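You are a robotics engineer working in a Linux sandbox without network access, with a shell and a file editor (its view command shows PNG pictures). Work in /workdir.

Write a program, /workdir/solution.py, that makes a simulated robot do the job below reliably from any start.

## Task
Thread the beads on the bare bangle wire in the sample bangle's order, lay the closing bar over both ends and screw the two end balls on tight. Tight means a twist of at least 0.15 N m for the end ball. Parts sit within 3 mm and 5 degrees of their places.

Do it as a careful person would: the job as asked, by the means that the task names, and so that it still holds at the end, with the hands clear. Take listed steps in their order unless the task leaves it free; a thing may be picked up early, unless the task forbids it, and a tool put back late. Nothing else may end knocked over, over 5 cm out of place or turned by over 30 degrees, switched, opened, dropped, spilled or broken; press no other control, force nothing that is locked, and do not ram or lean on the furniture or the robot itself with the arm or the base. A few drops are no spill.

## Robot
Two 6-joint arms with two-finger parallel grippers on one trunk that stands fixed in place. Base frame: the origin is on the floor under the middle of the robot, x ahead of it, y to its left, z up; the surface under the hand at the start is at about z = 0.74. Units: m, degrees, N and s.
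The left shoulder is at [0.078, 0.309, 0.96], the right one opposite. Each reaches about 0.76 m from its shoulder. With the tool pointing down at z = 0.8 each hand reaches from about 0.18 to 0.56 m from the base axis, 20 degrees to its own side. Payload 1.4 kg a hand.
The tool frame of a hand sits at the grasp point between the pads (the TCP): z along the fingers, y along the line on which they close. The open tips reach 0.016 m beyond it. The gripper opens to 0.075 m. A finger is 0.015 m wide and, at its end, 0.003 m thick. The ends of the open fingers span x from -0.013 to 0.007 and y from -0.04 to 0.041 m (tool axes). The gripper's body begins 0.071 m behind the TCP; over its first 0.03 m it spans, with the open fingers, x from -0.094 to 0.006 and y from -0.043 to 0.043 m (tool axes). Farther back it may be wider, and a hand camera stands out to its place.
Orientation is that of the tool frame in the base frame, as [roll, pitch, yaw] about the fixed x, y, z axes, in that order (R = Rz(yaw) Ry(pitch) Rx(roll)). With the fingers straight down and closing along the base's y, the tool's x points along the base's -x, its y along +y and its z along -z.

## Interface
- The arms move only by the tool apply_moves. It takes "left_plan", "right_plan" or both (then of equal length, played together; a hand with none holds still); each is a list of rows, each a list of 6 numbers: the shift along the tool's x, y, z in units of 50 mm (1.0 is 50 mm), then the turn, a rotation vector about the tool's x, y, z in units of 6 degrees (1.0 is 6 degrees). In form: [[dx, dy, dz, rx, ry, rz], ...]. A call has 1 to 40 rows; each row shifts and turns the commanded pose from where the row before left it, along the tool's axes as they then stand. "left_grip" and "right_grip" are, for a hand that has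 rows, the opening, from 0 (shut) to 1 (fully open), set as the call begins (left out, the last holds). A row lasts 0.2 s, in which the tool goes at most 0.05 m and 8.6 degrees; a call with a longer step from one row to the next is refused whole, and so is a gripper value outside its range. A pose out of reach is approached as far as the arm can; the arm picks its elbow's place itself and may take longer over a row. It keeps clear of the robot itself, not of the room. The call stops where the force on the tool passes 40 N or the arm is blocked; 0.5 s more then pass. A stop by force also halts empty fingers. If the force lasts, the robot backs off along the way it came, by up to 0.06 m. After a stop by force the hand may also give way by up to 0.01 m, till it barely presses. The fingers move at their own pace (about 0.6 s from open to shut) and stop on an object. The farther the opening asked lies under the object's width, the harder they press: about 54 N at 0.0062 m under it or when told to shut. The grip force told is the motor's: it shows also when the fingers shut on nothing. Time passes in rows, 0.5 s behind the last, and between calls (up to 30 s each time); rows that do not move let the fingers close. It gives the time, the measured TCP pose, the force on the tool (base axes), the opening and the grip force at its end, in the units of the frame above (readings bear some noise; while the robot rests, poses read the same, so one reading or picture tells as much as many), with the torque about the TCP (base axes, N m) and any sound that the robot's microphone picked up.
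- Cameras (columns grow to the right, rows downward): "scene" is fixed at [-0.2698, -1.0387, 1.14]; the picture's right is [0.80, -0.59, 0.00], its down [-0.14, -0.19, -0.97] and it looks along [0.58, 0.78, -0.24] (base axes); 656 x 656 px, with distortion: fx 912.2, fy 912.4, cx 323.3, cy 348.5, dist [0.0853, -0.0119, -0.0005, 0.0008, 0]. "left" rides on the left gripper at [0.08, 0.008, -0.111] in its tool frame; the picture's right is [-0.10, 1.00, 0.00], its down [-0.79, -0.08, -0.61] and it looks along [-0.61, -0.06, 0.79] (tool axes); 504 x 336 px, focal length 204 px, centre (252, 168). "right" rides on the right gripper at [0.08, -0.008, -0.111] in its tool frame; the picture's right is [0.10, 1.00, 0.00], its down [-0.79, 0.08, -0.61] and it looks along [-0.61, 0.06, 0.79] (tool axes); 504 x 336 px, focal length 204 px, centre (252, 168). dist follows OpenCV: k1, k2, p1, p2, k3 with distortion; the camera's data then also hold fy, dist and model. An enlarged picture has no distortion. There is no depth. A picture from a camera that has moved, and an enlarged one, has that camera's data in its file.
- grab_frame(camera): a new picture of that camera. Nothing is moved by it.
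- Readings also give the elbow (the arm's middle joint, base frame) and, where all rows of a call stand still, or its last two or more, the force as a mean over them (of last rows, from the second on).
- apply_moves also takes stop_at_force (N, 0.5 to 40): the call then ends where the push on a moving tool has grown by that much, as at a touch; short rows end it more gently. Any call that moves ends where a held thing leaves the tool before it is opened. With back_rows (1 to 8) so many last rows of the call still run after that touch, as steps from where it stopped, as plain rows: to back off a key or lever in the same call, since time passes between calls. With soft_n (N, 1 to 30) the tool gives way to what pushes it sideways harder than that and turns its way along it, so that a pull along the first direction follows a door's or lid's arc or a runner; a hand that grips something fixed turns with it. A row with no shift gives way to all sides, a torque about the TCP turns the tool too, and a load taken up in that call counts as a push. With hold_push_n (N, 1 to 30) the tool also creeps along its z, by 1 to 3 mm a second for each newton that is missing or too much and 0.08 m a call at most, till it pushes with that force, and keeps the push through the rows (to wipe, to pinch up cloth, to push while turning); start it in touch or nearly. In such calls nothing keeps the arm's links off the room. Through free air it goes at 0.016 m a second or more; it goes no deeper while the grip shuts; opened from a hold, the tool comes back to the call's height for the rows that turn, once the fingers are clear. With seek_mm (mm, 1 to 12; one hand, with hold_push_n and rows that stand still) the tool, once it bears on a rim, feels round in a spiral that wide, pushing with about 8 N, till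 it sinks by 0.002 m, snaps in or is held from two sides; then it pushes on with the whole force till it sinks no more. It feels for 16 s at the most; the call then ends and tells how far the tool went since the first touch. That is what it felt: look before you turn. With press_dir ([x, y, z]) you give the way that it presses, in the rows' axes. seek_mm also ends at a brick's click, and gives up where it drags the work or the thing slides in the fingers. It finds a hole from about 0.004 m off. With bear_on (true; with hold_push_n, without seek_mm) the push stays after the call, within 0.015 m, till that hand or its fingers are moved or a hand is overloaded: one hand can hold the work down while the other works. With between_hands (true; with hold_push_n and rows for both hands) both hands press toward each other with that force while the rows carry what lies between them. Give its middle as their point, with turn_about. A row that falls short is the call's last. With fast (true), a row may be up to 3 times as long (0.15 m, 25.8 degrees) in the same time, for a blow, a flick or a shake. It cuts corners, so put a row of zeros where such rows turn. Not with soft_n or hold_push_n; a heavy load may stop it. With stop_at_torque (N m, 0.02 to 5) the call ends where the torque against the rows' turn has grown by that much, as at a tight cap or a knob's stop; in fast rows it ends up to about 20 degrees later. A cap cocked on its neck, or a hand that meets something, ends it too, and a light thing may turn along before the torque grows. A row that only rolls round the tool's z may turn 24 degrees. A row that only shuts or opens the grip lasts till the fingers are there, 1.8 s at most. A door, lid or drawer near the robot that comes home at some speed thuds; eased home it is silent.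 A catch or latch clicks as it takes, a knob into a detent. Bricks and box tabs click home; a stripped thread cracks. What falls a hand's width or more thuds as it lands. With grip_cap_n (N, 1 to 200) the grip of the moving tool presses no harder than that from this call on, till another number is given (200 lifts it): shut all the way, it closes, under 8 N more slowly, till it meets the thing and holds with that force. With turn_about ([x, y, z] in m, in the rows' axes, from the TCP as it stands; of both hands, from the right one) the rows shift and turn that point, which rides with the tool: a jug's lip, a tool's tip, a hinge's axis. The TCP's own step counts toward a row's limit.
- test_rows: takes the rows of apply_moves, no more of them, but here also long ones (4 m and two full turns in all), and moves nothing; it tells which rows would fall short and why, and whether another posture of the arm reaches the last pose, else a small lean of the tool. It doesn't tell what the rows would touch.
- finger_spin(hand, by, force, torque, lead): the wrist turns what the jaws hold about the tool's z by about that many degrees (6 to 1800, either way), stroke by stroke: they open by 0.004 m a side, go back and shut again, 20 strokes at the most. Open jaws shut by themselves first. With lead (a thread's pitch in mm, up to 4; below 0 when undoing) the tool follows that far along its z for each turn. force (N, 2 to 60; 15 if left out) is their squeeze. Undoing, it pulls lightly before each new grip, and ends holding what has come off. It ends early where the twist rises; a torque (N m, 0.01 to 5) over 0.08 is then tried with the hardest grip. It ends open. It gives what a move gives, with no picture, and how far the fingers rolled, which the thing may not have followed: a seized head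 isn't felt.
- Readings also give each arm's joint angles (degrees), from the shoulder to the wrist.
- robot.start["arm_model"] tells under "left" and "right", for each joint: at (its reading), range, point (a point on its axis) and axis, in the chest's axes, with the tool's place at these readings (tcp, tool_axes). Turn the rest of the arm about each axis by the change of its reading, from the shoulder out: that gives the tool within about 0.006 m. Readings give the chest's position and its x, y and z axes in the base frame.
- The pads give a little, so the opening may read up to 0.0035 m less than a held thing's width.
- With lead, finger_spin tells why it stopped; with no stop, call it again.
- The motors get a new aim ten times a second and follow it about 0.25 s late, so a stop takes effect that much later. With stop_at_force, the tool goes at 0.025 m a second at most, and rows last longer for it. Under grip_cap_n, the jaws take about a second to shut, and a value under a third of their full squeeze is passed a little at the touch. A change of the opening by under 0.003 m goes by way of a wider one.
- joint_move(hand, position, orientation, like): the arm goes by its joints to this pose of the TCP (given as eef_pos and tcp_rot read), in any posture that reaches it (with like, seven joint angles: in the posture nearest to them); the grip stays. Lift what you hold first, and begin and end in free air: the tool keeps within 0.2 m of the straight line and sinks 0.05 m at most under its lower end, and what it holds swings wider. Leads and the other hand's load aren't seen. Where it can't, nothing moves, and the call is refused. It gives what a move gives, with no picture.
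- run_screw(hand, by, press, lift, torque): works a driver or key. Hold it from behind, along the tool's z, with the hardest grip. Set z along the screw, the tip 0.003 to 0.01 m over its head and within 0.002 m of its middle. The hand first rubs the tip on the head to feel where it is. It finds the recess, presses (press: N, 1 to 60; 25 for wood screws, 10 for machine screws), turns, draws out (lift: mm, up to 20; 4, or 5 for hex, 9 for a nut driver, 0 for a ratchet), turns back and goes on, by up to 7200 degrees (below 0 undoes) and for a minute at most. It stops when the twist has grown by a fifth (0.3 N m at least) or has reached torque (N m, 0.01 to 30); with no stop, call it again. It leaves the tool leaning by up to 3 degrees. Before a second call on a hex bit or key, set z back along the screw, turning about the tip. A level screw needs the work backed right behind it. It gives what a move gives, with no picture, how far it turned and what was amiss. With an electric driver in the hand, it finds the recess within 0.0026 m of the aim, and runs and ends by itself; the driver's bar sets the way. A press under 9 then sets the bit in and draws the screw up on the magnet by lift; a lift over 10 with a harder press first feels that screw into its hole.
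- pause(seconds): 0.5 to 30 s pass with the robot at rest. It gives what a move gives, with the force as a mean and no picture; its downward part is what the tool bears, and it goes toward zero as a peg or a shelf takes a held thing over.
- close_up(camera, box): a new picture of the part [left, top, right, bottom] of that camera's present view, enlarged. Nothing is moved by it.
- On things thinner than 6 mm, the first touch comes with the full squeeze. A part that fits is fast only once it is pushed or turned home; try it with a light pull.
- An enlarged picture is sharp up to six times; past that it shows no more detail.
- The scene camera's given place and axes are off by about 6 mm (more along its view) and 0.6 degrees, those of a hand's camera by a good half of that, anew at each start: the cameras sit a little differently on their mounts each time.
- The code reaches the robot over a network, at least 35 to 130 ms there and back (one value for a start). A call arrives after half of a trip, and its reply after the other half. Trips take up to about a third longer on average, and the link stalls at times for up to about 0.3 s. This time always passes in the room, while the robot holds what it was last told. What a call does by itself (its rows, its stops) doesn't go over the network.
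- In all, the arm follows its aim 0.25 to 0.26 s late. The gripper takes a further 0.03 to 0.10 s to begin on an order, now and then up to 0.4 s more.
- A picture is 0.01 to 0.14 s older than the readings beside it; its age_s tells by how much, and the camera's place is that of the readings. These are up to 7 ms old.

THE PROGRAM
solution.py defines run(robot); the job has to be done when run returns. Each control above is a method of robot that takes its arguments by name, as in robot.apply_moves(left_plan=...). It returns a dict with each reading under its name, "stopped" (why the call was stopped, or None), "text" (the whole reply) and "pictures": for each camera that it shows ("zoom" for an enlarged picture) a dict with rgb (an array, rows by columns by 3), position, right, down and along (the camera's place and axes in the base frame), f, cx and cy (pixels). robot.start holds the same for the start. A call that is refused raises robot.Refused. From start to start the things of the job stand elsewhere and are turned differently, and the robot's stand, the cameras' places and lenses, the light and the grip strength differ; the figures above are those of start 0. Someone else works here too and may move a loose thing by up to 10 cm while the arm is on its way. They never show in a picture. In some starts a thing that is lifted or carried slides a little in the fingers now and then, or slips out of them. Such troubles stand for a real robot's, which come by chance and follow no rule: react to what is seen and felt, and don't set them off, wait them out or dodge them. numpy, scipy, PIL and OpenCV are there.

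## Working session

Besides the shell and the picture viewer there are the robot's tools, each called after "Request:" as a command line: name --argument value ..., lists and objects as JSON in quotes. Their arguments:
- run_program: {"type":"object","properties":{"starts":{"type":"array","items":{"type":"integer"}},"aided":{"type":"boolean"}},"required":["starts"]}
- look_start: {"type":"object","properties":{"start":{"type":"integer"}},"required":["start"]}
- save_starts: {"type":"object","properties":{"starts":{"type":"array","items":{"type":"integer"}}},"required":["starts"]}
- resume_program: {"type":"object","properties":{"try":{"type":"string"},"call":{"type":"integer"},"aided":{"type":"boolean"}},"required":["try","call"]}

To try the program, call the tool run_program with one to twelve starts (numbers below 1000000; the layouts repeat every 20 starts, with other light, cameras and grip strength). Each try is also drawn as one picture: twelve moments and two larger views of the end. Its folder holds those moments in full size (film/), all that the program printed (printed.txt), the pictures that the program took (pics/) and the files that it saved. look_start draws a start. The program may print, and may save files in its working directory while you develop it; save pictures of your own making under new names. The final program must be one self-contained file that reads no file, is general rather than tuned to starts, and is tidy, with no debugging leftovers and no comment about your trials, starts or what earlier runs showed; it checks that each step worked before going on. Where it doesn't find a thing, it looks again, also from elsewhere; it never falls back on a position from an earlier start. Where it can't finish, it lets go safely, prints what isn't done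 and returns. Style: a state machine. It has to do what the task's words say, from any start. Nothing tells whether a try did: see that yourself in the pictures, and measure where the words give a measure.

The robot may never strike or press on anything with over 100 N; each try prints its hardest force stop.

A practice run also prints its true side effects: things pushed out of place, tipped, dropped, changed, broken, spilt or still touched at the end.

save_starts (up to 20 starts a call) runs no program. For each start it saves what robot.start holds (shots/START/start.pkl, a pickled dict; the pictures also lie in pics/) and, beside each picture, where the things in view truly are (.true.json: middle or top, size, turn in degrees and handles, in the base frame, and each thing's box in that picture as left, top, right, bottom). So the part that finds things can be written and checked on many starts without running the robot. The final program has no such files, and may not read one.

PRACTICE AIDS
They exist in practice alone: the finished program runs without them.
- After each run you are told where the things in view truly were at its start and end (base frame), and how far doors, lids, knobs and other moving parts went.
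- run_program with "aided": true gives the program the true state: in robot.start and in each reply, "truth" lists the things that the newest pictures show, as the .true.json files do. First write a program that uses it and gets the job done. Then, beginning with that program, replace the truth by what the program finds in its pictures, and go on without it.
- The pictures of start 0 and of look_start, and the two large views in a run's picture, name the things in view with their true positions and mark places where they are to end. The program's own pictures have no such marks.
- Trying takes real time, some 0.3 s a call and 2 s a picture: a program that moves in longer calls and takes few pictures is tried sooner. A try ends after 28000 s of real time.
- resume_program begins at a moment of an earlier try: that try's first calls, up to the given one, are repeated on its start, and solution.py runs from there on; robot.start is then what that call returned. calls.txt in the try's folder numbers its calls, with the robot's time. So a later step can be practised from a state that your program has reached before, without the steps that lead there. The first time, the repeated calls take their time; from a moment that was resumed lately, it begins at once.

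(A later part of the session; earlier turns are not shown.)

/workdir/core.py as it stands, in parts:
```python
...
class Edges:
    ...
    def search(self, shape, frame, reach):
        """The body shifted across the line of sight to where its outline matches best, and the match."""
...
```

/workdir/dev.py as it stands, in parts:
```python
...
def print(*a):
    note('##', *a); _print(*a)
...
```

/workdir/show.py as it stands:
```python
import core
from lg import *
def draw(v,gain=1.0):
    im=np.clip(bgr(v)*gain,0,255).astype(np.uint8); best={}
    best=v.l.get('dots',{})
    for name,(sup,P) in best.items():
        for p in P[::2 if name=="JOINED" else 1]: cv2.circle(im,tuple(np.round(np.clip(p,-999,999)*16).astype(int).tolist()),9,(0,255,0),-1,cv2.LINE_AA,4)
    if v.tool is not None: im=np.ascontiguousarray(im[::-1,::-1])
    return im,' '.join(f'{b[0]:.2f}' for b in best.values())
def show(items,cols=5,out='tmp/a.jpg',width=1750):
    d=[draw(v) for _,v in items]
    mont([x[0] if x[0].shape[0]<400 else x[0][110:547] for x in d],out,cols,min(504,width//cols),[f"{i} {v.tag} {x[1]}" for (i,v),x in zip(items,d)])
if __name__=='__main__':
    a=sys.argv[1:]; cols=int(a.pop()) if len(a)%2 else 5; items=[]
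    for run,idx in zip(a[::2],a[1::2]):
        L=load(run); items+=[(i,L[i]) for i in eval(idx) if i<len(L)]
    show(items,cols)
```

Request:
run_program --starts '[500,601,602,605,608,611,613,614,615,620,626,627]'

```text
start 500: the program ran to its end; ended at 1344 s after 894 calls; force stops 0; side effects: none; picture: runs/038_start500/film.png
truly, at the start (base frame, m): teal bead middle [0.436, -0.423, 0.746], turned 170.0 degrees; white bead middle [0.319, -0.256, 0.746], turned -151.0 degrees; pink bead middle [0.463, 0.197, 0.753], turned -137.0 degrees; yellow bead middle [0.604, -0.072, 0.746], turned -130.0 degrees; white bead middle [0.708, -0.31, 0.746], turned 76.0 degrees; purple bead middle [0.375, 0.134, 0.746], turned 119.0 degrees; teal bead middle [0.554, -0.345, 0.753], turned 118.0 degrees; white bead middle [0.403, -0.029, 0.746], turned 104.0 degrees; pink bead middle [0.337, 0.032, 0.746], turned -112.0 degrees; yellow bead middle [0.42, 0.022, 0.746], turned 65.0 degrees; white bead middle [0.619, -0.274, 0.746], turned -125.0 degrees; purple bead middle [0.485, 0.316, 0.746], turned 163.0 degrees; closing bar middle [0.607, 0.388, 0.758], turned -56.0 degrees; end ball middle [0.397, -0.084, 0.747], turned -155.0 degrees; end ball middle [0.35, -0.089, 0.747], turned -29.0 degrees; red bead middle [0.451, -0.171, 0.753], turned -90.0 degrees
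truly, at the end (base frame, m): teal bead middle [0.495, -0.069, 0.789], turned 173.0 degrees; white bead middle [0.496, -0.013, 0.836], turned -179.0 degrees; pink bead middle [0.496, -0.014, 0.811], turned -106.0 degrees; yellow bead middle [0.495, -0.085, 0.824], turned 179.0 degrees; white bead middle [0.495, -0.079, 0.799], turned 48.0 degrees; purple bead middle [0.495, -0.086, 0.848], turned 124.0 degrees; teal bead middle [0.496, -0.029, 0.789], turned 155.0 degrees; white bead middle [0.496, -0.02, 0.799], turned 82.0 degrees; pink bead middle [0.495, -0.084, 0.811], turned 172.0 degrees; yellow bead middle [0.496, -0.013, 0.824], turned 120.0 degrees; white bead middle [0.495, -0.086, 0.836], turned -152.0 degrees; purple bead middle [0.496, -0.013, 0.848], turned -176.0 degrees; closing bar middle [0.495, -0.05, 0.857], turned -91.0 degrees; end ball middle [0.496, -0.013, 0.87], turned 152.0 degrees; end ball middle [0.495, -0.085, 0.87], turned -12.0 degrees; bead dish middle [0.478, 0.516, 0.76], turned -90.0 degrees
pick: the closing bar is not where it was
pick: the closing bar is not where it was
inspect_bar: the closing bar is not where it was
choose: no closing bar is in sight
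inspect: the end ball is not where it was
Done: the beads match the sample, the bar is on and both end balls are tight

start 601: the program ran to its end; ended at 1205 s after 757 calls; force stops 0; side effects: none; picture: runs/038_start601/film.png
truly, at the start (base frame, m): teal bead middle [0.531, -0.195, 0.753], turned 175.0 degrees; white bead middle [0.351, -0.433, 0.746], turned 75.0 degrees; pink bead middle [0.382, 0.038, 0.746], turned 178.0 degrees; yellow bead middle [0.391, -0.218, 0.746], turned 144.0 degrees; white bead middle [0.577, -0.106, 0.746], turned 179.0 degrees; purple bead middle [0.65, -0.038, 0.746], turned -70.0 degrees; teal bead middle [0.462, -0.466, 0.746], turned 108.0 degrees; white bead middle [0.746, 0.225, 0.746], turned -71.0 degrees; pink bead middle [0.692, 0.32, 0.746], turned 156.0 degrees; yellow bead middle [0.579, 0.14, 0.753], turned 77.0 degrees; white bead middle [0.696, -0.121, 0.746], turned 42.0 degrees; purple bead middle [0.443, 0.304, 0.746], turned 25.0 degrees; closing bar middle [0.505, 0.366, 0.758], turned -109.0 degrees; end ball middle [0.395, 0.164, 0.747], turned 144.0 degrees; end ball middle [0.346, -0.208, 0.747], turned 151.0 degrees; red bead middle [0.451, -0.171, 0.753], turned -90.0 degrees
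truly, at the end (base frame, m): teal bead middle [0.494, -0.029, 0.789], turned -176.0 degrees; white bead middle [0.494, -0.078, 0.799], turned 62.0 degrees; pink bead middle [0.494, -0.084, 0.811], turned -169.0 degrees; yellow bead middle [0.494, -0.085, 0.824], turned 106.0 degrees; white bead middle [0.494, -0.012, 0.836], turned 163.0 degrees; purple bead middle [0.494, -0.085, 0.848], turned -136.0 degrees; teal bead middle [0.494, -0.068, 0.789], turned 129.0 degrees; white bead middle [0.494, -0.019, 0.799], turned -29.0 degrees; pink bead middle [0.494, -0.014, 0.811], turned 170.0 degrees; yellow bead middle [0.494, -0.013, 0.824], turned 111.0 degrees; white bead middle [0.494, -0.085, 0.836], turned -1.0 degrees; purple bead middle [0.494, -0.012, 0.848], turned 28.0 degrees; closing bar middle [0.494, -0.048, 0.857], turned 89.0 degrees; end ball middle [0.494, -0.013, 0.87], turned -161.0 degrees; end ball middle [0.494, -0.085, 0.87], turned 118.0 degrees; bead dish middle [0.478, 0.516, 0.76], turned -90.0 degrees
Done: the beads match the sample, the bar is on and both end balls are tight

start 602: the program ran to its end; ended at 1393 s after 863 calls; force stops 0; side effects: none; picture: runs/038_start602/film.png
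truly, at the start (base frame, m): teal bead middle [0.415, -0.102, 0.746], turned 154.0 degrees; white bead middle [0.303, -0.26, 0.746], turned 110.0 degrees; pink bead middle [0.421, 0.224, 0.753], turned 165.0 degrees; yellow bead middle [0.358, -0.059, 0.746], turned -53.0 degrees; white bead middle [0.297, -0.166, 0.746], turned 36.0 degrees; purple bead middle [0.468, 0.228, 0.753], turned -27.0 degrees; teal bead middle [0.571, -0.233, 0.753], turned 70.0 degrees; white bead middle [0.32, -0.004, 0.746], turned -117.0 degrees; pink bead middle [0.326, 0.132, 0.746], turned -139.0 degrees; yellow bead middle [0.376, 0.276, 0.746], turned -7.0 degrees; white bead middle [0.682, -0.108, 0.746], turned 140.0 degrees; purple bead middle [0.613, -0.006, 0.746], turned -169.0 degrees; closing bar middle [0.522, 0.387, 0.758], turned -103.0 degrees; end ball middle [0.613, -0.084, 0.747], turned 85.0 degrees; end ball middle [0.613, -0.181, 0.747], turned 77.0 degrees; blue bead middle [0.497, 0.179, 0.753], turned -85.0 degrees
truly, at the end (base frame, m): teal bead middle [0.497, -0.029, 0.789], turned 157.0 degrees; white bead middle [0.497, -0.078, 0.799], turned 41.0 degrees; pink bead middle [0.496, -0.014, 0.811], turned -160.0 degrees; yellow bead middle [0.497, -0.085, 0.824], turned -24.0 degrees; white bead middle [0.498, -0.085, 0.836], turned 76.0 degrees; purple bead middle [0.497, -0.013, 0.848], turned 6.0 degrees; teal bead middle [0.497, -0.069, 0.789], turned 37.0 degrees; white bead middle [0.497, -0.02, 0.799], turned -39.0 degrees; pink bead middle [0.497, -0.084, 0.811], turned 149.0 degrees; yellow bead middle [0.496, -0.013, 0.824], turned 21.0 degrees; white bead middle [0.497, -0.013, 0.836], turned 147.0 degrees; purple bead middle [0.497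, -0.085, 0.848], turned -164.0 degrees; closing bar middle [0.498, -0.049, 0.857], turned 90.0 degrees; end ball middle [0.497, -0.013, 0.87], turned 82.0 degrees; end ball middle [0.497, -0.085, 0.87], turned 3.0 degrees; bead dish middle [0.478, 0.516, 0.76], turned -90.0 degrees
pick: the yellow bead is not where it was
inspect: the yellow bead is not where it was
choose: no yellow bead is in sight
inspect: the end ball is not where it was
Done: the beads match the sample, the bar is on and both end balls are tight

start 605: the program ran to its end; ended at 1319 s after 824 calls; force stops 0; side effects: none; picture: runs/038_start605/film.png
truly, at the start (base frame, m): teal bead middle [0.373, -0.335, 0.746], turned 124.0 degrees; white bead middle [0.343, -0.434, 0.746], turned -154.0 degrees; pink bead middle [0.251, 0.072, 0.746], turned 3.0 degrees; yellow bead middle [0.471, -0.443, 0.746], turned 172.0 degrees; white bead middle [0.651, -0.049, 0.746], turned 52.0 degrees; purple bead middle [0.435, 0.326, 0.746], turned 105.0 degrees; teal bead middle [0.309, -0.086, 0.746], turned 121.0 degrees; white bead middle [0.36, 0.131, 0.746], turned -120.0 degrees; pink bead middle [0.546, 0.2, 0.753], turned -77.0 degrees; yellow bead middle [0.68, -0.1, 0.746], turned -92.0 degrees; white bead middle [0.599, -0.278, 0.753], turned 115.0 degrees; purple bead middle [0.549, 0.251, 0.753], turned -143.0 degrees; closing bar middle [0.568, 0.362, 0.758], turned -74.0 degrees; end ball middle [0.372, 0.302, 0.747], turned 91.0 degrees; end ball middle [0.54, -0.294, 0.754], turned -68.0 degrees; bead dish middle [0.478, 0.516, 0.76], turned -90.0 degrees
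truly, at the end (base frame, m): teal bead middle [0.497, -0.069, 0.789], turned 119.0 degrees; white bead middle [0.497, -0.078, 0.799], turned 180.0 degrees; pink bead middle [0.497, -0.084, 0.811], turned -91.0 degrees; yellow bead middle [0.497, -0.085, 0.824], turned 176.0 degrees; white bead middle [0.496, -0.013, 0.836], turned 26.0 degrees; purple bead middle [0.496, -0.012, 0.848], turned 116.0 degrees; teal bead middle [0.497, -0.029, 0.789], turned -175.0 degrees; white bead middle [0.496, -0.019, 0.799], turned -66.0 degrees; pink bead middle [0.496, -0.014, 0.811], turned -45.0 degrees; yellow bead middle [0.497, -0.013, 0.824], turned -96.0 degrees; white bead middle [0.496, -0.085, 0.836], turned 94.0 degrees; purple bead middle [0.497, -0.085, 0.848], turned -154.0 degrees; closing bar middle [0.496, -0.048, 0.857], turned 90.0 degrees; end ball middle [0.497, -0.013, 0.87], turned 120.0 degrees; end ball middle [0.497, -0.085, 0.87], turned -65.0 degrees; bead dish middle [0.478, 0.516, 0.76], turned -90.0 degrees
pick: the right hand does not get to its place
Done: the beads match the sample, the bar is on and both end balls are tight

start 608: the program ran to its end; ended at 1366 s after 840 calls; force stops 0; side effects: none; picture: runs/038_start608/film.png
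truly, at the start (base frame, m): teal bead middle [0.54, -0.381, 0.746], turned 52.0 degrees; white bead middle [0.413, -0.04, 0.746], turned 62.0 degrees; pink bead middle [0.585, 0.287, 0.746], turned 75.0 degrees; yellow bead middle [0.498, -0.282, 0.753], turned -174.0 degrees; white bead middle [0.398, -0.206, 0.746], turned 76.0 degrees; purple bead middle [0.464, 0.276, 0.748], turned -54.0 degrees; teal bead middle [0.619, -0.044, 0.746], turned 109.0 degrees; white bead middle [0.634, 0.012, 0.746], turned 165.0 degrees; pink bead middle [0.419, 0.11, 0.753], turned -159.0 degrees; yellow bead middle [0.3, -0.033, 0.746], turned -52.0 degrees; white bead middle [0.649, -0.159, 0.746], turned 13.0 degrees; purple bead middle [0.577, 0.044, 0.753], turned 60.0 degrees; closing bar middle [0.438, 0.377, 0.758], turned -105.0 degrees; end ball middle [0.272, 0.119, 0.747], turned 31.0 degrees; end ball middle [0.29, -0.166, 0.747], turned 5.0 degrees; small parts board middle [0.438, 0.377, 0.748], turned -105.0 degrees
truly, at the end (base frame, m): teal bead middle [0.495, -0.071, 0.789], turned 18.0 degrees; white bead middle [0.498, -0.014, 0.836], turned 127.0 degrees; pink bead middle [0.498, -0.016, 0.811], turned 95.0 degrees; yellow bead middle [0.494, -0.087, 0.824], turned 156.0 degrees; white bead middle [0.494, -0.08, 0.799], turned 24.0 degrees; purple bead middle [0.498, -0.014, 0.848], turned 37.0 degrees; teal bead middle [0.497, -0.031, 0.789], turned 106.0 degrees; white bead middle [0.498, -0.021, 0.799], turned -155.0 degrees; pink bead middle [0.494, -0.086, 0.811], turned -158.0 degrees; yellow bead middle [0.499, -0.015, 0.824], turned 22.0 degrees; white bead middle [0.494, -0.087, 0.836], turned -29.0 degrees; purple bead middle [0.495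, -0.087, 0.848], turned 61.0 degrees; closing bar middle [0.497, -0.05, 0.857], turned 87.0 degrees; end ball middle [0.498, -0.015, 0.87], turned -8.0 degrees; end ball middle [0.494, -0.087, 0.87], turned 51.0 degrees; small parts board middle [0.438, 0.377, 0.748], turned -105.0 degrees
pick: the teal bead is not where it was
inspect: the teal bead is not where it was
Done: the beads match the sample, the bar is on and both end balls are tight

start 611: the program ran to its end; ended at 1395 s after 836 calls; force stops 0; side effects: none; picture: runs/038_start611/film.png
truly, at the start (base frame, m): teal bead middle [0.66, 0.061, 0.746], turned 101.0 degrees; white bead middle [0.58, -0.337, 0.746], turned -9.0 degrees; pink bead middle [0.282, 0.326, 0.746], turned 151.0 degrees; yellow bead middle [0.434, -0.237, 0.753], turned -101.0 degrees; white bead middle [0.349, -0.018, 0.746], turned -166.0 degrees; purple bead middle [0.38, 0.297, 0.746], turned 44.0 degrees; teal bead middle [0.582, 0.086, 0.746], turned 39.0 degrees; white bead middle [0.541, 0.19, 0.753], turned -87.0 degrees; pink bead middle [0.647, 0.458, 0.746], turned -77.0 degrees; yellow bead middle [0.433, 0.212, 0.748], turned -98.0 degrees; white bead middle [0.363, -0.16, 0.746], turned -166.0 degrees; purple bead middle [0.386, 0.044, 0.746], turned 62.0 degrees; closing bar middle [0.536, 0.476, 0.758], turned -84.0 degrees; end ball middle [0.591, 0.229, 0.754], turned 131.0 degrees; end ball middle [0.613, -0.033, 0.747], turned -138.0 degrees; red bead middle [0.448, -0.069, 0.753], turned -84.0 degrees
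truly, at the end (base frame, m): teal bead middle [0.495, 0.031, 0.789], turned 134.0 degrees; white bead middle [0.495, 0.022, 0.799], turned -22.0 degrees; pink bead middle [0.496, 0.016, 0.811], turned 62.0 degrees; yellow bead middle [0.496, 0.016, 0.824], turned -133.0 degrees; white bead middle [0.494, 0.088, 0.836], turned -94.0 degrees; purple bead middle [0.494, 0.087, 0.848], turned 61.0 degrees; teal bead middle [0.495, 0.072, 0.789], turned 70.0 degrees; white bead middle [0.495, 0.081, 0.799], turned -41.0 degrees; pink bead middle [0.495, 0.087, 0.811], turned -66.0 degrees; yellow bead middle [0.495, 0.088, 0.824], turned 51.0 degrees; white bead middle [0.496, 0.016, 0.836], turned 151.0 degrees; purple bead middle [0.495, 0.015, 0.848], turned 78.0 degrees; closing bar middle [0.495, 0.052, 0.857], turned 91.0 degrees; end ball middle [0.494, 0.088, 0.87], turned 162.0 degrees; end ball middle [0.495, 0.016, 0.87], turned 137.0 degrees; bead dish middle [0.518, -0.528, 0.76], turned -90.0 degrees
pick: the fingers do not get round the end ball
Done: the beads match the sample, the bar is on and both end balls are tight

start 613: the program ran to its end; ended at 1354 s after 821 calls; force stops 0; side effects: none; picture: runs/038_start613/film.png
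truly, at the start (base frame, m): teal bead middle [0.557, -0.28, 0.753], turned 175.0 degrees; white bead middle [0.528, -0.167, 0.753], turned -145.0 degrees; pink bead middle [0.301, 0.158, 0.746], turned -61.0 degrees; yellow bead middle [0.414, -0.053, 0.746], turned -171.0 degrees; white bead middle [0.489, -0.297, 0.753], turned -138.0 degrees; purple bead middle [0.355, -0.012, 0.746], turned -40.0 degrees; teal bead middle [0.684, -0.074, 0.746], turned 142.0 degrees; white bead middle [0.61, 0.191, 0.746], turned 139.0 degrees; pink bead middle [0.406, 0.202, 0.753], turned 158.0 degrees; yellow bead middle [0.724, 0.149, 0.746], turned -12.0 degrees; white bead middle [0.356, -0.103, 0.746], turned 28.0 degrees; purple bead middle [0.323, 0.196, 0.746], turned -62.0 degrees; closing bar middle [0.51, 0.328, 0.758], turned -83.0 degrees; end ball middle [0.664, 0.132, 0.747], turned -124.0 degrees; end ball middle [0.652, -0.237, 0.747], turned -78.0 degrees; bead dish middle [0.478, 0.516, 0.76], turned -90.0 degrees
truly, at the end (base frame, m): teal bead middle [0.497, -0.069, 0.789], turned 157.0 degrees; white bead middle [0.497, -0.085, 0.836], turned 175.0 degrees; pink bead middle [0.496, -0.085, 0.812], turned -144.0 degrees; yellow bead middle [0.496, -0.085, 0.824], turned -145.0 degrees; white bead middle [0.496, -0.079, 0.799], turned -159.0 degrees; purple bead middle [0.496, -0.086, 0.848], turned -5.0 degrees; teal bead middle [0.497, -0.029, 0.789], turned 152.0 degrees; white bead middle [0.498, -0.02, 0.799], turned 171.0 degrees; pink bead middle [0.497, -0.014, 0.811], turned -172.0 degrees; yellow bead middle [0.497, -0.013, 0.824], turned -62.0 degrees; white bead middle [0.497, -0.013, 0.836], turned 11.0 degrees; purple bead middle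 [0.497, -0.013, 0.848], turned 1.0 degrees; closing bar middle [0.497, -0.049, 0.857], turned -91.0 degrees; end ball middle [0.498, -0.013, 0.87], turned -85.0 degrees; end ball middle [0.496, -0.085, 0.87], turned -99.0 degrees; orange bead middle [0.451, -0.283, 0.753], turned -91.0 degrees
pick: the teal bead is not where it was
inspect: the teal bead is not where it was
lift: the yellow bead is not in the fingers as it was
lift: the yellow bead is not in the fingers as it was
lift: the yellow bead is not in the fingers as it was
lift: the yellow bead is not in the fingers as it was
Done: the beads match the sample, the bar is on and both end balls are tight

start 614: the program ran to its end; ended at 1426 s after 854 calls; force stops 0; side effects: none; picture: runs/038_start614/film.png
truly, at the start (base frame, m): teal bead middle [0.359, -0.016, 0.746], turned 60.0 degrees; white bead middle [0.37, 0.042, 0.746], turned 9.0 degrees; pink bead middle [0.539, 0.274, 0.753], turned -146.0 degrees; yellow bead middle [0.395, 0.091, 0.746], turned -99.0 degrees; white bead middle [0.323, -0.279, 0.746], turned 134.0 degrees; purple bead middle [0.489, 0.31, 0.753], turned -2.0 degrees; teal bead middle [0.521, -0.343, 0.746], turned 155.0 degrees; white bead middle [0.23, 0.183, 0.746], turned -65.0 degrees; pink bead middle [0.615, 0.122, 0.746], turned 10.0 degrees; yellow bead middle [0.417, 0.208, 0.753], turned 61.0 degrees; white bead middle [0.636, -0.02, 0.746], turned 145.0 degrees; purple bead middle [0.484, 0.416, 0.746], turned 33.0 degrees; closing bar middle [0.669, 0.438, 0.758], turned -112.0 degrees; end ball middle [0.763, 0.118, 0.747], turned -90.0 degrees; end ball middle [0.569, -0.169, 0.754], turned -23.0 degrees; red bead middle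 [0.442, -0.076, 0.753], turned -88.0 degrees
truly, at the end (base frame, m): teal bead middle [0.496, 0.071, 0.789], turned 22.0 degrees; white bead middle [0.495, 0.087, 0.836], turned 76.0 degrees; pink bead middle [0.496, 0.087, 0.811], turned -118.0 degrees; yellow bead middle [0.497, 0.015, 0.824], turned -81.0 degrees; white bead middle [0.497, 0.022, 0.799], turned 76.0 degrees; purple bead middle [0.497, 0.015, 0.848], turned -23.0 degrees; teal bead middle [0.497, 0.031, 0.789], turned 156.0 degrees; white bead middle [0.496, 0.081, 0.799], turned -156.0 degrees; pink bead middle [0.497, 0.017, 0.811], turned 13.0 degrees; yellow bead middle [0.496, 0.087, 0.824], turned 102.0 degrees; white bead middle [0.498, 0.015, 0.836], turned 102.0 degrees; purple bead middle [0.495, 0.087, 0.848], turned 44.0 degrees; closing bar middle [0.496, 0.051, 0.857], turned 92.0 degrees; end ball middle [0.496, 0.087, 0.87], turned -57.0 degrees; end ball middle [0.497, 0.015, 0.87], turned -67.0 degrees; bead dish middle [0.518, -0.528, 0.76], turned -90.0 degrees
pick: the white bead is not where it was
inspect: the white bead is not where it was
pick: the fingers missed the closing bar
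inspect: the end ball is not where it was
lift: the end ball is not in the fingers as it was
Done: the beads match the sample, the bar is on and both end balls are tight

start 615: the program ran to its end; ended at 1264 s after 785 calls; force stops 0; side effects: none; picture: runs/038_start615/film.png
truly, at the start (base frame, m): teal bead middle [0.374, -0.328, 0.746], turned -31.0 degrees; white bead middle [0.685, -0.287, 0.746], turned -169.0 degrees; pink bead middle [0.381, 0.137, 0.746], turned 86.0 degrees; yellow bead middle [0.634, -0.333, 0.746], turned -14.0 degrees; white bead middle [0.396, -0.293, 0.746], turned -81.0 degrees; purple bead middle [0.372, 0.035, 0.746], turned -31.0 degrees; teal bead middle [0.546, -0.368, 0.753], turned -86.0 degrees; white bead middle [0.595, -0.099, 0.746], turned 83.0 degrees; pink bead middle [0.681, -0.001, 0.746], turned -178.0 degrees; yellow bead middle [0.335, 0.213, 0.746], turned -120.0 degrees; white bead middle [0.568, -0.404, 0.753], turned 119.0 degrees; purple bead middle [0.585, -0.058, 0.746], turned 36.0 degrees; closing bar middle [0.525, 0.343, 0.758], turned -120.0 degrees; end ball middle [0.292, -0.022, 0.747], turned -34.0 degrees; end ball middle [0.378, -0.35, 0.748], turned -87.0 degrees; red bead middle [0.508, 0.019, 0.753], turned -90.0 degrees
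truly, at the end (base frame, m): teal bead middle [0.494, -0.077, 0.789], turned 74.0 degrees; white bead middle [0.493, -0.061, 0.836], turned -147.0 degrees; pink bead middle [0.493, -0.062, 0.811], turned 120.0 degrees; yellow bead middle [0.496, -0.133, 0.824], turned -28.0 degrees; white bead middle [0.497, -0.133, 0.836], turned -99.0 degrees; purple bead middle [0.494, -0.061, 0.848], turned 22.0 degrees; teal bead middle [0.496, -0.117, 0.789], turned -88.0 degrees; white bead middle [0.493, -0.068, 0.799], turned 55.0 degrees; pink bead middle [0.496, -0.132, 0.811], turned 121.0 degrees; yellow bead middle [0.493, -0.061, 0.824], turned -69.0 degrees; white bead middle [0.496, -0.126, 0.799], turned 126.0 degrees; purple bead middle [0.496, -0.133, 0.848], turned -43.0 degrees; closing bar middle [0.495, -0.098, 0.857], turned 92.0 degrees; end ball middle [0.493, -0.061, 0.87], turned 53.0 degrees; end ball middle [0.496, -0.133, 0.87], turned -120.0 degrees; orange bead middle [0.454, -0.326, 0.753], turned -91.0 degrees
Done: the beads match the sample, the bar is on and both end balls are tight

start 620: the program ran to its end; ended at 1278 s after 806 calls; force stops 0; side effects: none; picture: runs/038_start620/film.png
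truly, at the start (base frame, m): teal bead middle [0.436, -0.423, 0.746], turned 170.0 degrees; white bead middle [0.319, -0.256, 0.746], turned -151.0 degrees; pink bead middle [0.463, 0.197, 0.753], turned -137.0 degrees; yellow bead middle [0.604, -0.072, 0.746], turned -130.0 degrees; white bead middle [0.708, -0.31, 0.746], turned 76.0 degrees; purple bead middle [0.375, 0.134, 0.746], turned 119.0 degrees; teal bead middle [0.554, -0.345, 0.753], turned 118.0 degrees; white bead middle [0.403, -0.029, 0.746], turned 104.0 degrees; pink bead middle [0.337, 0.032, 0.746], turned -112.0 degrees; yellow bead middle [0.42, 0.022, 0.746], turned 65.0 degrees; white bead middle [0.619, -0.274, 0.746], turned -125.0 degrees; purple bead middle [0.485, 0.316, 0.746], turned 163.0 degrees; closing bar middle [0.607, 0.388, 0.758], turned -56.0 degrees; end ball middle [0.397, -0.084, 0.747], turned -155.0 degrees; end ball middle [0.35, -0.089, 0.747], turned -29.0 degrees; orange bead middle [0.454, -0.277, 0.753], turned -90.0 degrees
truly, at the end (base frame, m): teal bead middle [0.495, -0.07, 0.789], turned 177.0 degrees; white bead middle [0.497, -0.013, 0.836], turned -178.0 degrees; pink bead middle [0.497, -0.014, 0.811], turned -103.0 degrees; yellow bead middle [0.495, -0.086, 0.824], turned 178.0 degrees; white bead middle [0.495, -0.079, 0.799], turned 48.0 degrees; purple bead middle [0.495, -0.085, 0.848], turned 121.0 degrees; teal bead middle [0.496, -0.029, 0.789], turned 155.0 degrees; white bead middle [0.497, -0.02, 0.799], turned 74.0 degrees; pink bead middle [0.495, -0.085, 0.811], turned 179.0 degrees; yellow bead middle [0.497, -0.014, 0.824], turned 46.0 degrees; white bead middle [0.495, -0.085, 0.836], turned -151.0 degrees; purple bead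 middle [0.497, -0.013, 0.848], turned -179.0 degrees; closing bar middle [0.497, -0.049, 0.857], turned -92.0 degrees; end ball middle [0.497, -0.014, 0.87], turned -160.0 degrees; end ball middle [0.495, -0.086, 0.87], turned -1.0 degrees; bead dish middle [0.478, 0.516, 0.76], turned -90.0 degrees
tighten: the end ball is not tight yet
Done: the beads match the sample, the bar is on and both end balls are tight

start 626: the program ran to its end; ended at 1581 s after 1012 calls; force stops 0; side effects: none; picture: runs/038_start626/film.png
truly, at the start (base frame, m): teal bead middle [0.59, -0.29, 0.753], turned -131.0 degrees; white bead middle [0.373, -0.279, 0.746], turned -29.0 degrees; pink bead middle [0.803, 0.261, 0.746], turned 65.0 degrees; yellow bead middle [0.585, -0.199, 0.753], turned 49.0 degrees; white bead middle [0.59, -0.127, 0.748], turned 178.0 degrees; purple bead middle [0.477, 0.047, 0.753], turned 121.0 degrees; teal bead middle [0.414, -0.057, 0.746], turned -17.0 degrees; white bead middle [0.46, 0.299, 0.746], turned 106.0 degrees; pink bead middle [0.507, 0.116, 0.753], turned 76.0 degrees; yellow bead middle [0.345, -0.068, 0.746], turned 163.0 degrees; white bead middle [0.372, -0.325, 0.746], turned -175.0 degrees; purple bead middle [0.668, 0.042, 0.746], turned -87.0 degrees; closing bar middle [0.464, 0.391, 0.758], turned -102.0 degrees; end ball middle [0.378, 0.1, 0.747], turned -122.0 degrees; end ball middle [0.385, -0.147, 0.747], turned 4.0 degrees; small parts board middle [0.464, 0.391, 0.748], turned -102.0 degrees
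truly, at the end (base frame, m): teal bead middle [0.547, -0.069, 0.789], turned -159.0 degrees; white bead middle [0.547, -0.013, 0.836], turned -16.0 degrees; pink bead middle [0.547, -0.014, 0.811], turned 99.0 degrees; yellow bead middle [0.547, -0.085, 0.824], turned 12.0 degrees; white bead middle [0.547, -0.085, 0.836], turned 148.0 degrees; purple bead middle [0.547, -0.012, 0.848], turned 168.0 degrees; teal bead middle [0.547, -0.029, 0.789], turned 24.0 degrees; white bead middle [0.547, -0.019, 0.799], turned 124.0 degrees; pink bead middle [0.547, -0.084, 0.811], turned 69.0 degrees; yellow bead middle [0.547, -0.013, 0.824], turned 146.0 degrees; white bead middle [0.547, -0.078, 0.798], turned 179.0 degrees; purple bead middle [0.547, -0.085, 0.848], turned -85.0 degrees; closing bar middle [0.546, -0.048, 0.857], turned 91.0 degrees; end ball middle [0.547, -0.013, 0.87], turned -74.0 degrees; end ball middle [0.547, -0.085, 0.87], turned -17.0 degrees; small parts board middle [0.464, 0.391, 0.748], turned -102.0 degrees
pick: the teal bead is not where it was
inspect: the teal bead is not where it was
inspect: the white bead is not where it was
choose: no white bead is in sight
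tighten: the end ball is not tight yet
Done: the beads match the sample, the bar is on and both end balls are tight

start 627: the program ran to its end; ended at 1525 s after 964 calls; force stops 0; side effects: none; picture: runs/038_start627/film.png
truly, at the start (base frame, m): teal bead middle [0.308, -0.237, 0.746], turned -103.0 degrees; white bead middle [0.576, -0.255, 0.753], turned -122.0 degrees; pink bead middle [0.415, -0.024, 0.746], turned 133.0 degrees; yellow bead middle [0.69, -0.328, 0.746], turned 57.0 degrees; white bead middle [0.682, 0.015, 0.746], turned 50.0 degrees; purple bead middle [0.352, 0.317, 0.746], turned 39.0 degrees; teal bead middle [0.368, -0.297, 0.746], turned -44.0 degrees; white bead middle [0.714, 0.062, 0.746], turned 110.0 degrees; pink bead middle [0.346, 0.002, 0.746], turned 38.0 degrees; yellow bead middle [0.408, 0.223, 0.746], turned 150.0 degrees; white bead middle [0.496, -0.344, 0.753], turned -109.0 degrees; purple bead middle [0.581, 0.09, 0.753], turned 112.0 degrees; closing bar middle [0.417, 0.389, 0.758], turned -104.0 degrees; end ball middle [0.506, 0.019, 0.748], turned 8.0 degrees; end ball middle [0.592, -0.11, 0.747], turned 78.0 degrees; red bead middle [0.451, -0.171, 0.753], turned -90.0 degrees
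truly, at the end (base frame, m): teal bead middle [0.494, -0.031, 0.789], turned -150.0 degrees; white bead middle [0.492, -0.087, 0.836], turned -147.0 degrees; pink bead middle [0.492, -0.086, 0.811], turned 155.0 degrees; yellow bead middle [0.492, -0.087, 0.824], turned 39.0 degrees; white bead middle [0.494, -0.015, 0.836], turned 96.0 degrees; purple bead middle [0.494, -0.015, 0.848], turned 43.0 degrees; teal bead middle [0.493, -0.071, 0.789], turned -51.0 degrees; white bead middle [0.494, -0.022, 0.799], turned 145.0 degrees; pink bead middle [0.494, -0.016, 0.811], turned 11.0 degrees; yellow bead middle [0.494, -0.015, 0.824], turned 173.0 degrees; white bead middle [0.493, -0.081, 0.799], turned -129.0 degrees; purple bead middle [0.492, -0.086, 0.848], turned 105.0 degrees; closing bar middle [0.493, -0.05, 0.857], turned 88.0 degrees; end ball middle [0.494, -0.015, 0.87], turned 122.0 degrees; end ball middle [0.492, -0.087, 0.87], turned 47.0 degrees; small parts board middle [0.417, 0.389, 0.748], turned -104.0 degrees
inspect: the white bead is not where it was
tighten: the end ball is not tight yet
start_ball: the right hand does not get to its place
Done: the beads match the sample, the bar is on and both end balls are tight
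```

```bash
cd /workdir && rm -rf old/src_038 && cp -r src old/src_038 && cat > ctx.py <<'EOF'
import sys,re
run,pat,b,a=sys.argv[1],sys.argv[2],int(sys.argv[3]),int(sys.argv[4])
L=[l for l in open(f'runs/{run}/trace.txt').read().split('\n') if not re.search(r'>> (recover|choose|plan|advance|draw_back)',l)]
idx=[i for i,l in enumerate(L) if '##' in l and re.search(pat,l)]
keep=sorted({j for i in idx for j in range(max(i-b,0),min(i+a+1,len(L)))})
print('=====',run)
for j in keep: print(re.sub(r' +',' ',re.sub(r' real=\d+','',L[j]))[:150])
EOF
python3 ctx.py 038_start500 bar 7 14; python3 ctx.py 038_start605 . 6 10;  python3 ctx.py 038_start611 . 8 10
```

```text
===== 038_start500
[125] wire 0.591 [493.09 -45.98 865.23] 0.341
[125] check purple bead 0.735 [-0.02 -0.28 0.08] purple
[125] >> inspect_bar call 428 snap 112 t=564 12
[126] bar 0.9 [ 605.13 388.43 751.54] -57.431 [ 0.02 0.07 1.00]
[126] >> pick call 430 snap 114 t=570 12
[126] pick left [-57.43 145.00 0.00] [ 2.33 0.00 11.33] 0.032
[127] fit 0.363 [-2.41 2.35 5.17] [ 17.21 2.41 28.27] [ 2.32 -2.00 1.21]
[127] ## pick: the closing bar is not where it was
[127] >> inspect_bar call 435 snap 117 t=579 12
[128] bar 0.929 [ 603.97 390.69 753.77] -56.561 [ 0.04 0.06 1.00]
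[128] >> pick call 437 snap 119 t=583 12
[128] pick left [-56.56 145.00 -0.00] [ 2.33 0.00 11.33] 0.032
[129] fit 0.593 [-1.39 -0.61 2.64] [22.33 -4.32 37.32] [ 0.47 -0.26 1.40]
[130] fit 0.791 [ 0.00 0.18 -0.70] [ 8.28 0.77 19.86] [ 2.69 -1.43 -0.29]
[131] fit 0.779 [ 0.17 0.30 0.45] [ 2.90 0.61 11.50] [ 0.24 -0.45 0.09]
[131] >> lift call 448 snap 120 t=599 12
[132] held 0.702 [ 2.37 -0.10 11.57] [ 0.01 -0.09 -0.43] 0.015
[132] >> set_down call 452 snap 121 t=602 12
[132] set [ 0.14 0.07 0.75]
[132] >> inspect_bar call 458 snap 123 t=616 12
[133] bar 0.89 [ 340.34 1.97 741.37] -46.91 [-0.00 0.00 1.00]
[133] >> pick call 460 snap 125 t=619 12
[133] pick left [-46.91 140.00 0.00] [ 4.87 0.00 13.87] 0.032
[134] fit 0.118 [ -3.17 -11.22 8.95] [18.27 -8.72 33.32] [ 0.27 -0.52 -0.38]
[134] ## pick: the closing bar is not where it was
[134] >> inspect_bar call 464 snap 128 t=627 12
[135] bar 0.139 [ 341.58 24.95 748.91] -50.245 [ 0.00 -0.00 1.00]
[136] bar 0.094 [ 336.89 15.52 746.81] -53.771 [ 0.00 0.00 1.00]
[137] bar 0.142 [327.91 -39.94 759.66] -66.162 [-0.00 0.00 1.00]
[137] ## inspect_bar: the closing bar is not where it was
[137] ## choose: no closing bar is in sight
[137] >> survey call 474 snap 132 t=642 12
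[165] bars [0.87, 0.86]
[165] >> find_wire call 521 snap 133 t=680 12
[166] wire 0.648 [494.54 -44.34 865.69] 0.564
[166] check closing bar 0.186 [-2.67 -2.22 -2.05] None
[166] >> inspect_bar call 523 snap 135 t=695 12
[167] bar 0.855 [ 374.67 70.16 739.16] -47.159 [-0.00 -0.00 1.00]
[167] >> pick call 525 snap 137 t=700 12
[167] pick left [-47.16 140.00 0.00] [ 4.87 0.00 13.87] 0.032
[168] fit 0.871 [ 2.13 0.23 -3.34] [ 25.67 1.81 38.85] [-0.68 0.40 -0.09]
[169] fit 0.86 [-0.59 0.84 0.72] [ 11.53 0.30 21.81] [ 0.33 0.03 0.07]
[170] fit 0.875 [ 0.15 -0.07 -0.48] [ 5.69 -0.49 14.64] [-0.12 -0.09 0.09]
[170] >> lift call 534 snap 138 t=711 12
[171] held 0.696 [ 3.64 -0.36 16.37] [ 0.26 -0.32 -0.15] 0.015
[240] check white bead 0.524 [ 0.11 0.06 0.18] white
[240] check white bead 0.548 [-0.03 -0.08 -0.04] white
[240] check purple bead 0.223 [-0.37 0.05 -0.66] purple
[240] check purple bead 0.235 [-0.46 0.11 -0.87] purple
[240] check closing bar 0.842 [ 0.05 -0.60 -0.20] ball
[240] check end ball 0.94 [ 0.08 0.02 0.08] ball
[240] check end ball 0.75 [ 0.08 0.34 0.03] ball
[240] ## Done: the beads match the sample, the bar is on and both end balls are tight

===== 038_start605
[53] >> inspect call 136 snap 31 t=213 3
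[54] inspect white bead 0.956 [ 344.28 -433.70 746.14] [-0.00 0.00 1.00]
[54] >> pick call 139 snap 33 t=223 3
[54] pick right [-28.10 140.00 0.00] [ 3.10 0.00 12.10] 0.032
[55] fit 0.788 [ 2.23 0.03 -5.08] [ 21.22 1.84 41.51] [-0.07 0.84 -0.00]
[56] fit 0.779 [ 0.93 -0.74 -1.61] [10.98 -0.52 22.45] [ 0.03 0.54 -0.00]
[56] ## pick: the right hand does not get to its place
[56] >> inspect call 151 snap 36 t=238 3
[58] inspect white bead 0.86 [ 345.06 -432.72 745.03] [-0.00 0.00 1.00]
[58] >> pick call 155 snap 38 t=244 3
[58] pick right [ 17.10 145.00 0.00] [ 3.05 0.00 12.05] 0.032
[59] fit 0.753 [ 0.86 -4.08 -4.18] [20.22 -8.06 38.89] [ 0.07 1.21 0.00]
[60] fit 0.752 [ 0.05 -0.75 -0.22] [ 12.24 1.48 22.32] [-0.33 0.87 -0.00]
[61] fit 0.817 [ 0.48 0.14 -0.65] [ 2.88 -0.15 13.07] [-0.35 0.82 -0.00]
[61] >> lift call 165 snap 39 t=259 3
[62] held 0.793 [ 4.01 0.00 13.04] [-0.20 0.84 -0.00] 0.015
[62] >> line_up call 169 snap 40 t=263 3
[210] check white bead 0.569 [-0.12 0.17 -0.23] white
[210] check purple bead 0.44 [ 0.03 0.66 0.31] purple
[210] check purple bead 0.317 [-0.24 0.08 -0.49] purple
[210] check closing bar 0.894 [-0.04 1.05 -0.22] ball
[210] check end ball 0.9 [ 0.18 -0.11 0.28] ball
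[210] check end ball 0.88 [-0.02 0.15 -0.19] ball
[210] ## Done: the beads match the sample, the bar is on and both end balls are tight

===== 038_start611
[169] >> inspect call 608 snap 153 t=965 14
[171] inspect end ball 0.719 [611.78 -33.19 745.50] [-0.00 -0.00 -1.00]
[171] >> pick call 613 snap 155 t=979 14
[171] pick right [ 26.53 130.00 0.00] [ 2.00 0.00 11.20] 0.032
[172] fit 0.905 [-1.90 2.89 -2.06] [ 27.39 0.29 31.78] [-0.19 0.18 0.00]
[173] fit 0.808 [ 0.22 -0.47 -0.27] [ 12.04 0.03 18.34] [ 0.11 -0.15 0.00]
[174] fit 0.655 [-2.63 -2.02 0.21] [ 4.79 -0.88 8.26] [-2.15 3.53 0.01]
[175] fit 0.796 [ 2.62 1.68 -0.45] [ 0.41 0.47 14.04] [-3.12 6.70 0.04]
[175] ## pick: the fingers do not get round the end ball
[175] >> inspect call 625 snap 158 t=992 14
[177] inspect end ball 0.814 [612.41 -31.64 745.50] [-0.00 -0.00 -1.00]
[177] >> pick call 629 snap 160 t=998 14
[177] pick left [-70.57 130.00 0.00] [ 2.00 0.00 11.20] 0.032
[178] fit 0.728 [ 0.57 1.96 -1.77] [ 24.43 5.68 31.12] [-0.99 0.02 -0.00]
[179] fit 0.69 [ 0.28 -1.59 1.47] [ 6.52 1.62 19.64] [-1.03 -0.17 0.01]
[180] fit 0.657 [-1.60 2.14 -0.66] [ 3.18 -0.95 9.87] [-0.67 -0.07 0.01]
[180] >> lift call 641 snap 161 t=1019 14
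[181] held 0.494 [ 2.61 0.06 8.80] [ 0.00 -0.00 -0.00] 0.015
[181] >> set_down call 644 snap 162 t=1022 14
[221] check yellow bead 0.602 [ 0.14 -0.24 0.29] yellow
[221] check white bead 0.56 [-0.44 0.09 -0.67] white
[221] check white bead 0.581 [-0.02 -0.30 0.09] white
[221] check purple bead 0.392 [-0.34 -0.17 -0.66] purple
[221] check purple bead 0.434 [-0.26 -0.64 -0.21] purple
[221] check closing bar 0.765 [-0.05 -0.23 -0.10] ball
[221] check end ball 0.92 [-0.12 0.08 -0.28] ball
[221] check end ball 0.94 [ 0.10 -0.07 0.23] ball
[221] ## Done: the beads match the sample, the bar is on and both end balls are tight
```

```bash
cd /workdir && sed -i "s/if '##' in l and re/if '##' in l and 'Done' not in l and re/" ctx.py; python3 ctx.py 038_start613 lift 9 5; python3 ctx.py 038_start614 'missed|lift' 8 7;  python3 ctx.py 038_start627 start_ball 8 12
```

```text
===== 038_start613
[82] >> inspect call 242 snap 66 t=354 6
[83] inspect yellow bead 0.582 [ 714.95 143.14 746.00] [ 0.84 -0.36 0.40]
[83] >> pick call 245 snap 68 t=365 6
[83] pick left [-13.38 135.00 0.00] [ 2.00 0.00 11.20] 0.032
[84] fit 0.429 [ 2.24 -1.78 -6.39] [ 24.86 1.43 38.93] [-0.97 2.49 4.13]
[85] fit 0.444 [ 1.22 0.09 0.82] [ 13.78 0.08 22.26] [-1.89 -2.16 2.15]
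[86] fit 0.368 [-0.29 -0.11 0.22] [ 1.64 0.06 11.63] [-0.75 -1.24 0.44]
[86] >> lift call 258 snap 69 t=381 6
[87] held 0.299 [ 1.51 0.49 10.44] [-0.13 4.74 -0.03] 0.015
[87] ## lift: the yellow bead is not in the fingers as it was
[87] >> lift call 262 snap 72 t=386 6
[88] held 0.234 [ 2.47 0.46 11.02] [ 0.83 0.42 -0.00] 0.015
[88] ## lift: the yellow bead is not in the fingers as it was
[88] >> lift call 265 snap 75 t=389 6
[89] held 0.254 [ 2.76 0.63 11.21] [ 0.08 1.86 0.00] 0.015
[89] ## lift: the yellow bead is not in the fingers as it was
[89] >> lift call 268 snap 78 t=393 6
[90] held 0.302 [ 2.56 0.57 11.09] [-2.27 -4.89 0.07] 0.015
[90] ## lift: the yellow bead is not in the fingers as it was
[90] >> set_down call 271 snap 81 t=396 6
[90] set [ 0.12 0.28 0.82]
[90] >> inspect call 276 snap 83 t=408 6
[92] inspect yellow bead 0.758 [ 319.82 22.34 745.75] [ 0.00 -0.00 1.00]
[92] >> pick call 280 snap 85 t=413 6
===== 038_start614
[130] check purple bead 0.853 [-0.32 -0.32 -0.28] purple
[130] >> inspect_bar call 421 snap 120 t=628 12
[131] bar 0.717 [ 671.21 429.29 754.82] 67.354 [ 0.00 -0.00 1.00]
[131] >> pick call 423 snap 122 t=632 12
[131] pick left [ 57.94 139.34 -12.33] [ 3.38 0.00 12.38] 0.032
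[132] fit 0.714 [ 0.88 -0.13 0.06] [ 24.47 4.19 36.38] [ 0.33 0.34 0.49]
[133] fit 0.737 [-0.17 1.61 -1.92] [ 9.40 0.39 23.64] [ 0.37 0.06 -0.09]
[134] fit 0.743 [ 0.16 -1.20 1.12] [ 3.89 0.03 10.84] [-0.28 -0.37 -0.11]
[134] ## pick: the fingers missed the closing bar
[134] >> inspect_bar call 434 snap 125 t=650 12
[135] bar 0.705 [ 683.67 425.89 754.48] 65.706 [ 0.00 -0.00 1.00]
[135] >> pick call 436 snap 127 t=653 12
[135] pick left [ 57.78 134.45 -11.24] [ 3.39 0.00 12.39] 0.032
[136] fit 0.693 [ 0.39 1.86 -2.42] [ 26.64 3.34 36.68] [ 0.42 -0.44 0.40]
[137] fit 0.758 [-0.27 -0.60 0.80] [ 10.36 0.96 18.80] [-0.02 0.54 0.01]
[138] fit 0.767 [ 0.22 -1.40 1.61] [ 4.19 -2.27 10.57] [-0.04 0.03 -0.08]
[156] >> pick call 509 snap 147 t=762 13
[156] pick left [-17.91 135.00 0.00] [ 2.00 0.00 11.20] 0.032
[157] fit 0.682 [-0.77 0.86 -3.81] [26.41 -1.63 33.37] [-2.06 -7.31 -4.52]
[158] fit 0.58 [-6.47 2.73 3.12] [ 13.11 0.48 12.86] [ 0.66 2.29 1.67]
[159] fit 0.557 [10.21 -3.09 -3.17] [-3.56 0.38 20.11] [-0.25 -0.95 -1.26]
[160] fit 0.5 [-1.79 0.10 -1.31] [ 4.48 -0.43 12.12] [-1.24 -5.01 -0.52]
[160] >> lift call 520 snap 148 t=778 13
[161] held 0.229 [ 4.21 -0.54 12.16] [-0.00 -0.00 0.00] 0.015
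[161] ## lift: the end ball is not in the fingers as it was
[161] >> lift call 524 snap 151 t=782 13
[162] held 0.429 [ 4.33 0.53 12.28] [-0.00 12.00 0.00] 0.015
[162] >> set_down call 526 snap 152 t=784 13
[162] set [ 0.38 -1.00 0.35]
[162] >> inspect call 534 snap 154 t=800 13
[164] inspect end ball 0.86 [343.44 -1.21 746.00] [-0.27 -0.96 0.00]
[164] >> pick call 539 snap 156 t=813 13
===== 038_start627
[213] >> lift call 802 snap 191 t=1244 14
[214] held 0.79 [ 2.19 0.03 9.38] [ 0.00 0.00 -0.00] 0.015
[214] >> line_up call 806 snap 192 t=1248 14
[215] wire 0.696 [493.02 -44.21 866.21] 3.143
[216] held 0.68 [ 3.82 -0.09 10.46] [-0.00 0.00 -0.00] 0.015
[217] wire 0.709 [493.18 -43.55 865.79] 2.867
[218] held 0.61 [ 3.84 -0.06 10.49] [-0.00 0.00 -0.00] 0.015
[218] >> start_ball call 814 snap 193 t=1255 14
[218] ## start_ball: the right hand does not get to its place
[218] >> lift call 820 snap 196 t=1261 14
[219] held 0.45 [ 3.80 -0.08 10.47] [-0.00 0.00 -0.00] 0.015
[219] >> line_up call 823 snap 197 t=1264 14
[220] wire 0.599 [493.37 -44.42 866.30] 2.403
[221] held 0.55 [ 3.78 -0.09 10.47] [-0.00 0.00 -0.00] 0.015
[222] wire 0.632 [492.86 -44.32 866.38] 1.635
[223] held 0.63 [ 3.89 -0.07 10.55] [-0.00 0.00 -0.00] 0.015
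[223] >> start_ball call 830 snap 198 t=1268 14
[223] sunk [-1.24 -0.17 -0.66]
[223] sunk [ 0.55 0.89 -1.73]
[223] sunk [-0.57 2.14 0.43]
[223] >> measure_swing call 837 snap 199 t=1280 14
```

```bash
cd /workdir && python3 show.py 038_start500 "[127]" 038_start605 "[56,57]" 038_start611 "[173,174,175]" 038_start613 "[83,84,87]" 038_start614 "[134,135,155,156,157,158,159,160,161]" 038_start627 "[217,218]" 4; grep -E "^\[(154|155|156)\]" runs/038_start614/trace.txt
```

```text
[154]   off [ 1.73  0.51  1.37]
[154] >> choose call 504 snap 144 t=756 real=786 13
[154] >> inspect call 504 snap 145 t=756 real=786 13
[156] inspect end ball 0.898 [ 707.83  131.77  746.61] [-0.97  0.26  0.00]
[156] >> plan call 509 snap 146 t=762 real=793 13
[156] >> pick call 509 snap 147 t=762 real=793 13
[156] pick left [-17.91 135.00   0.00] [  2.00   0.00  11.20] 0.032
```

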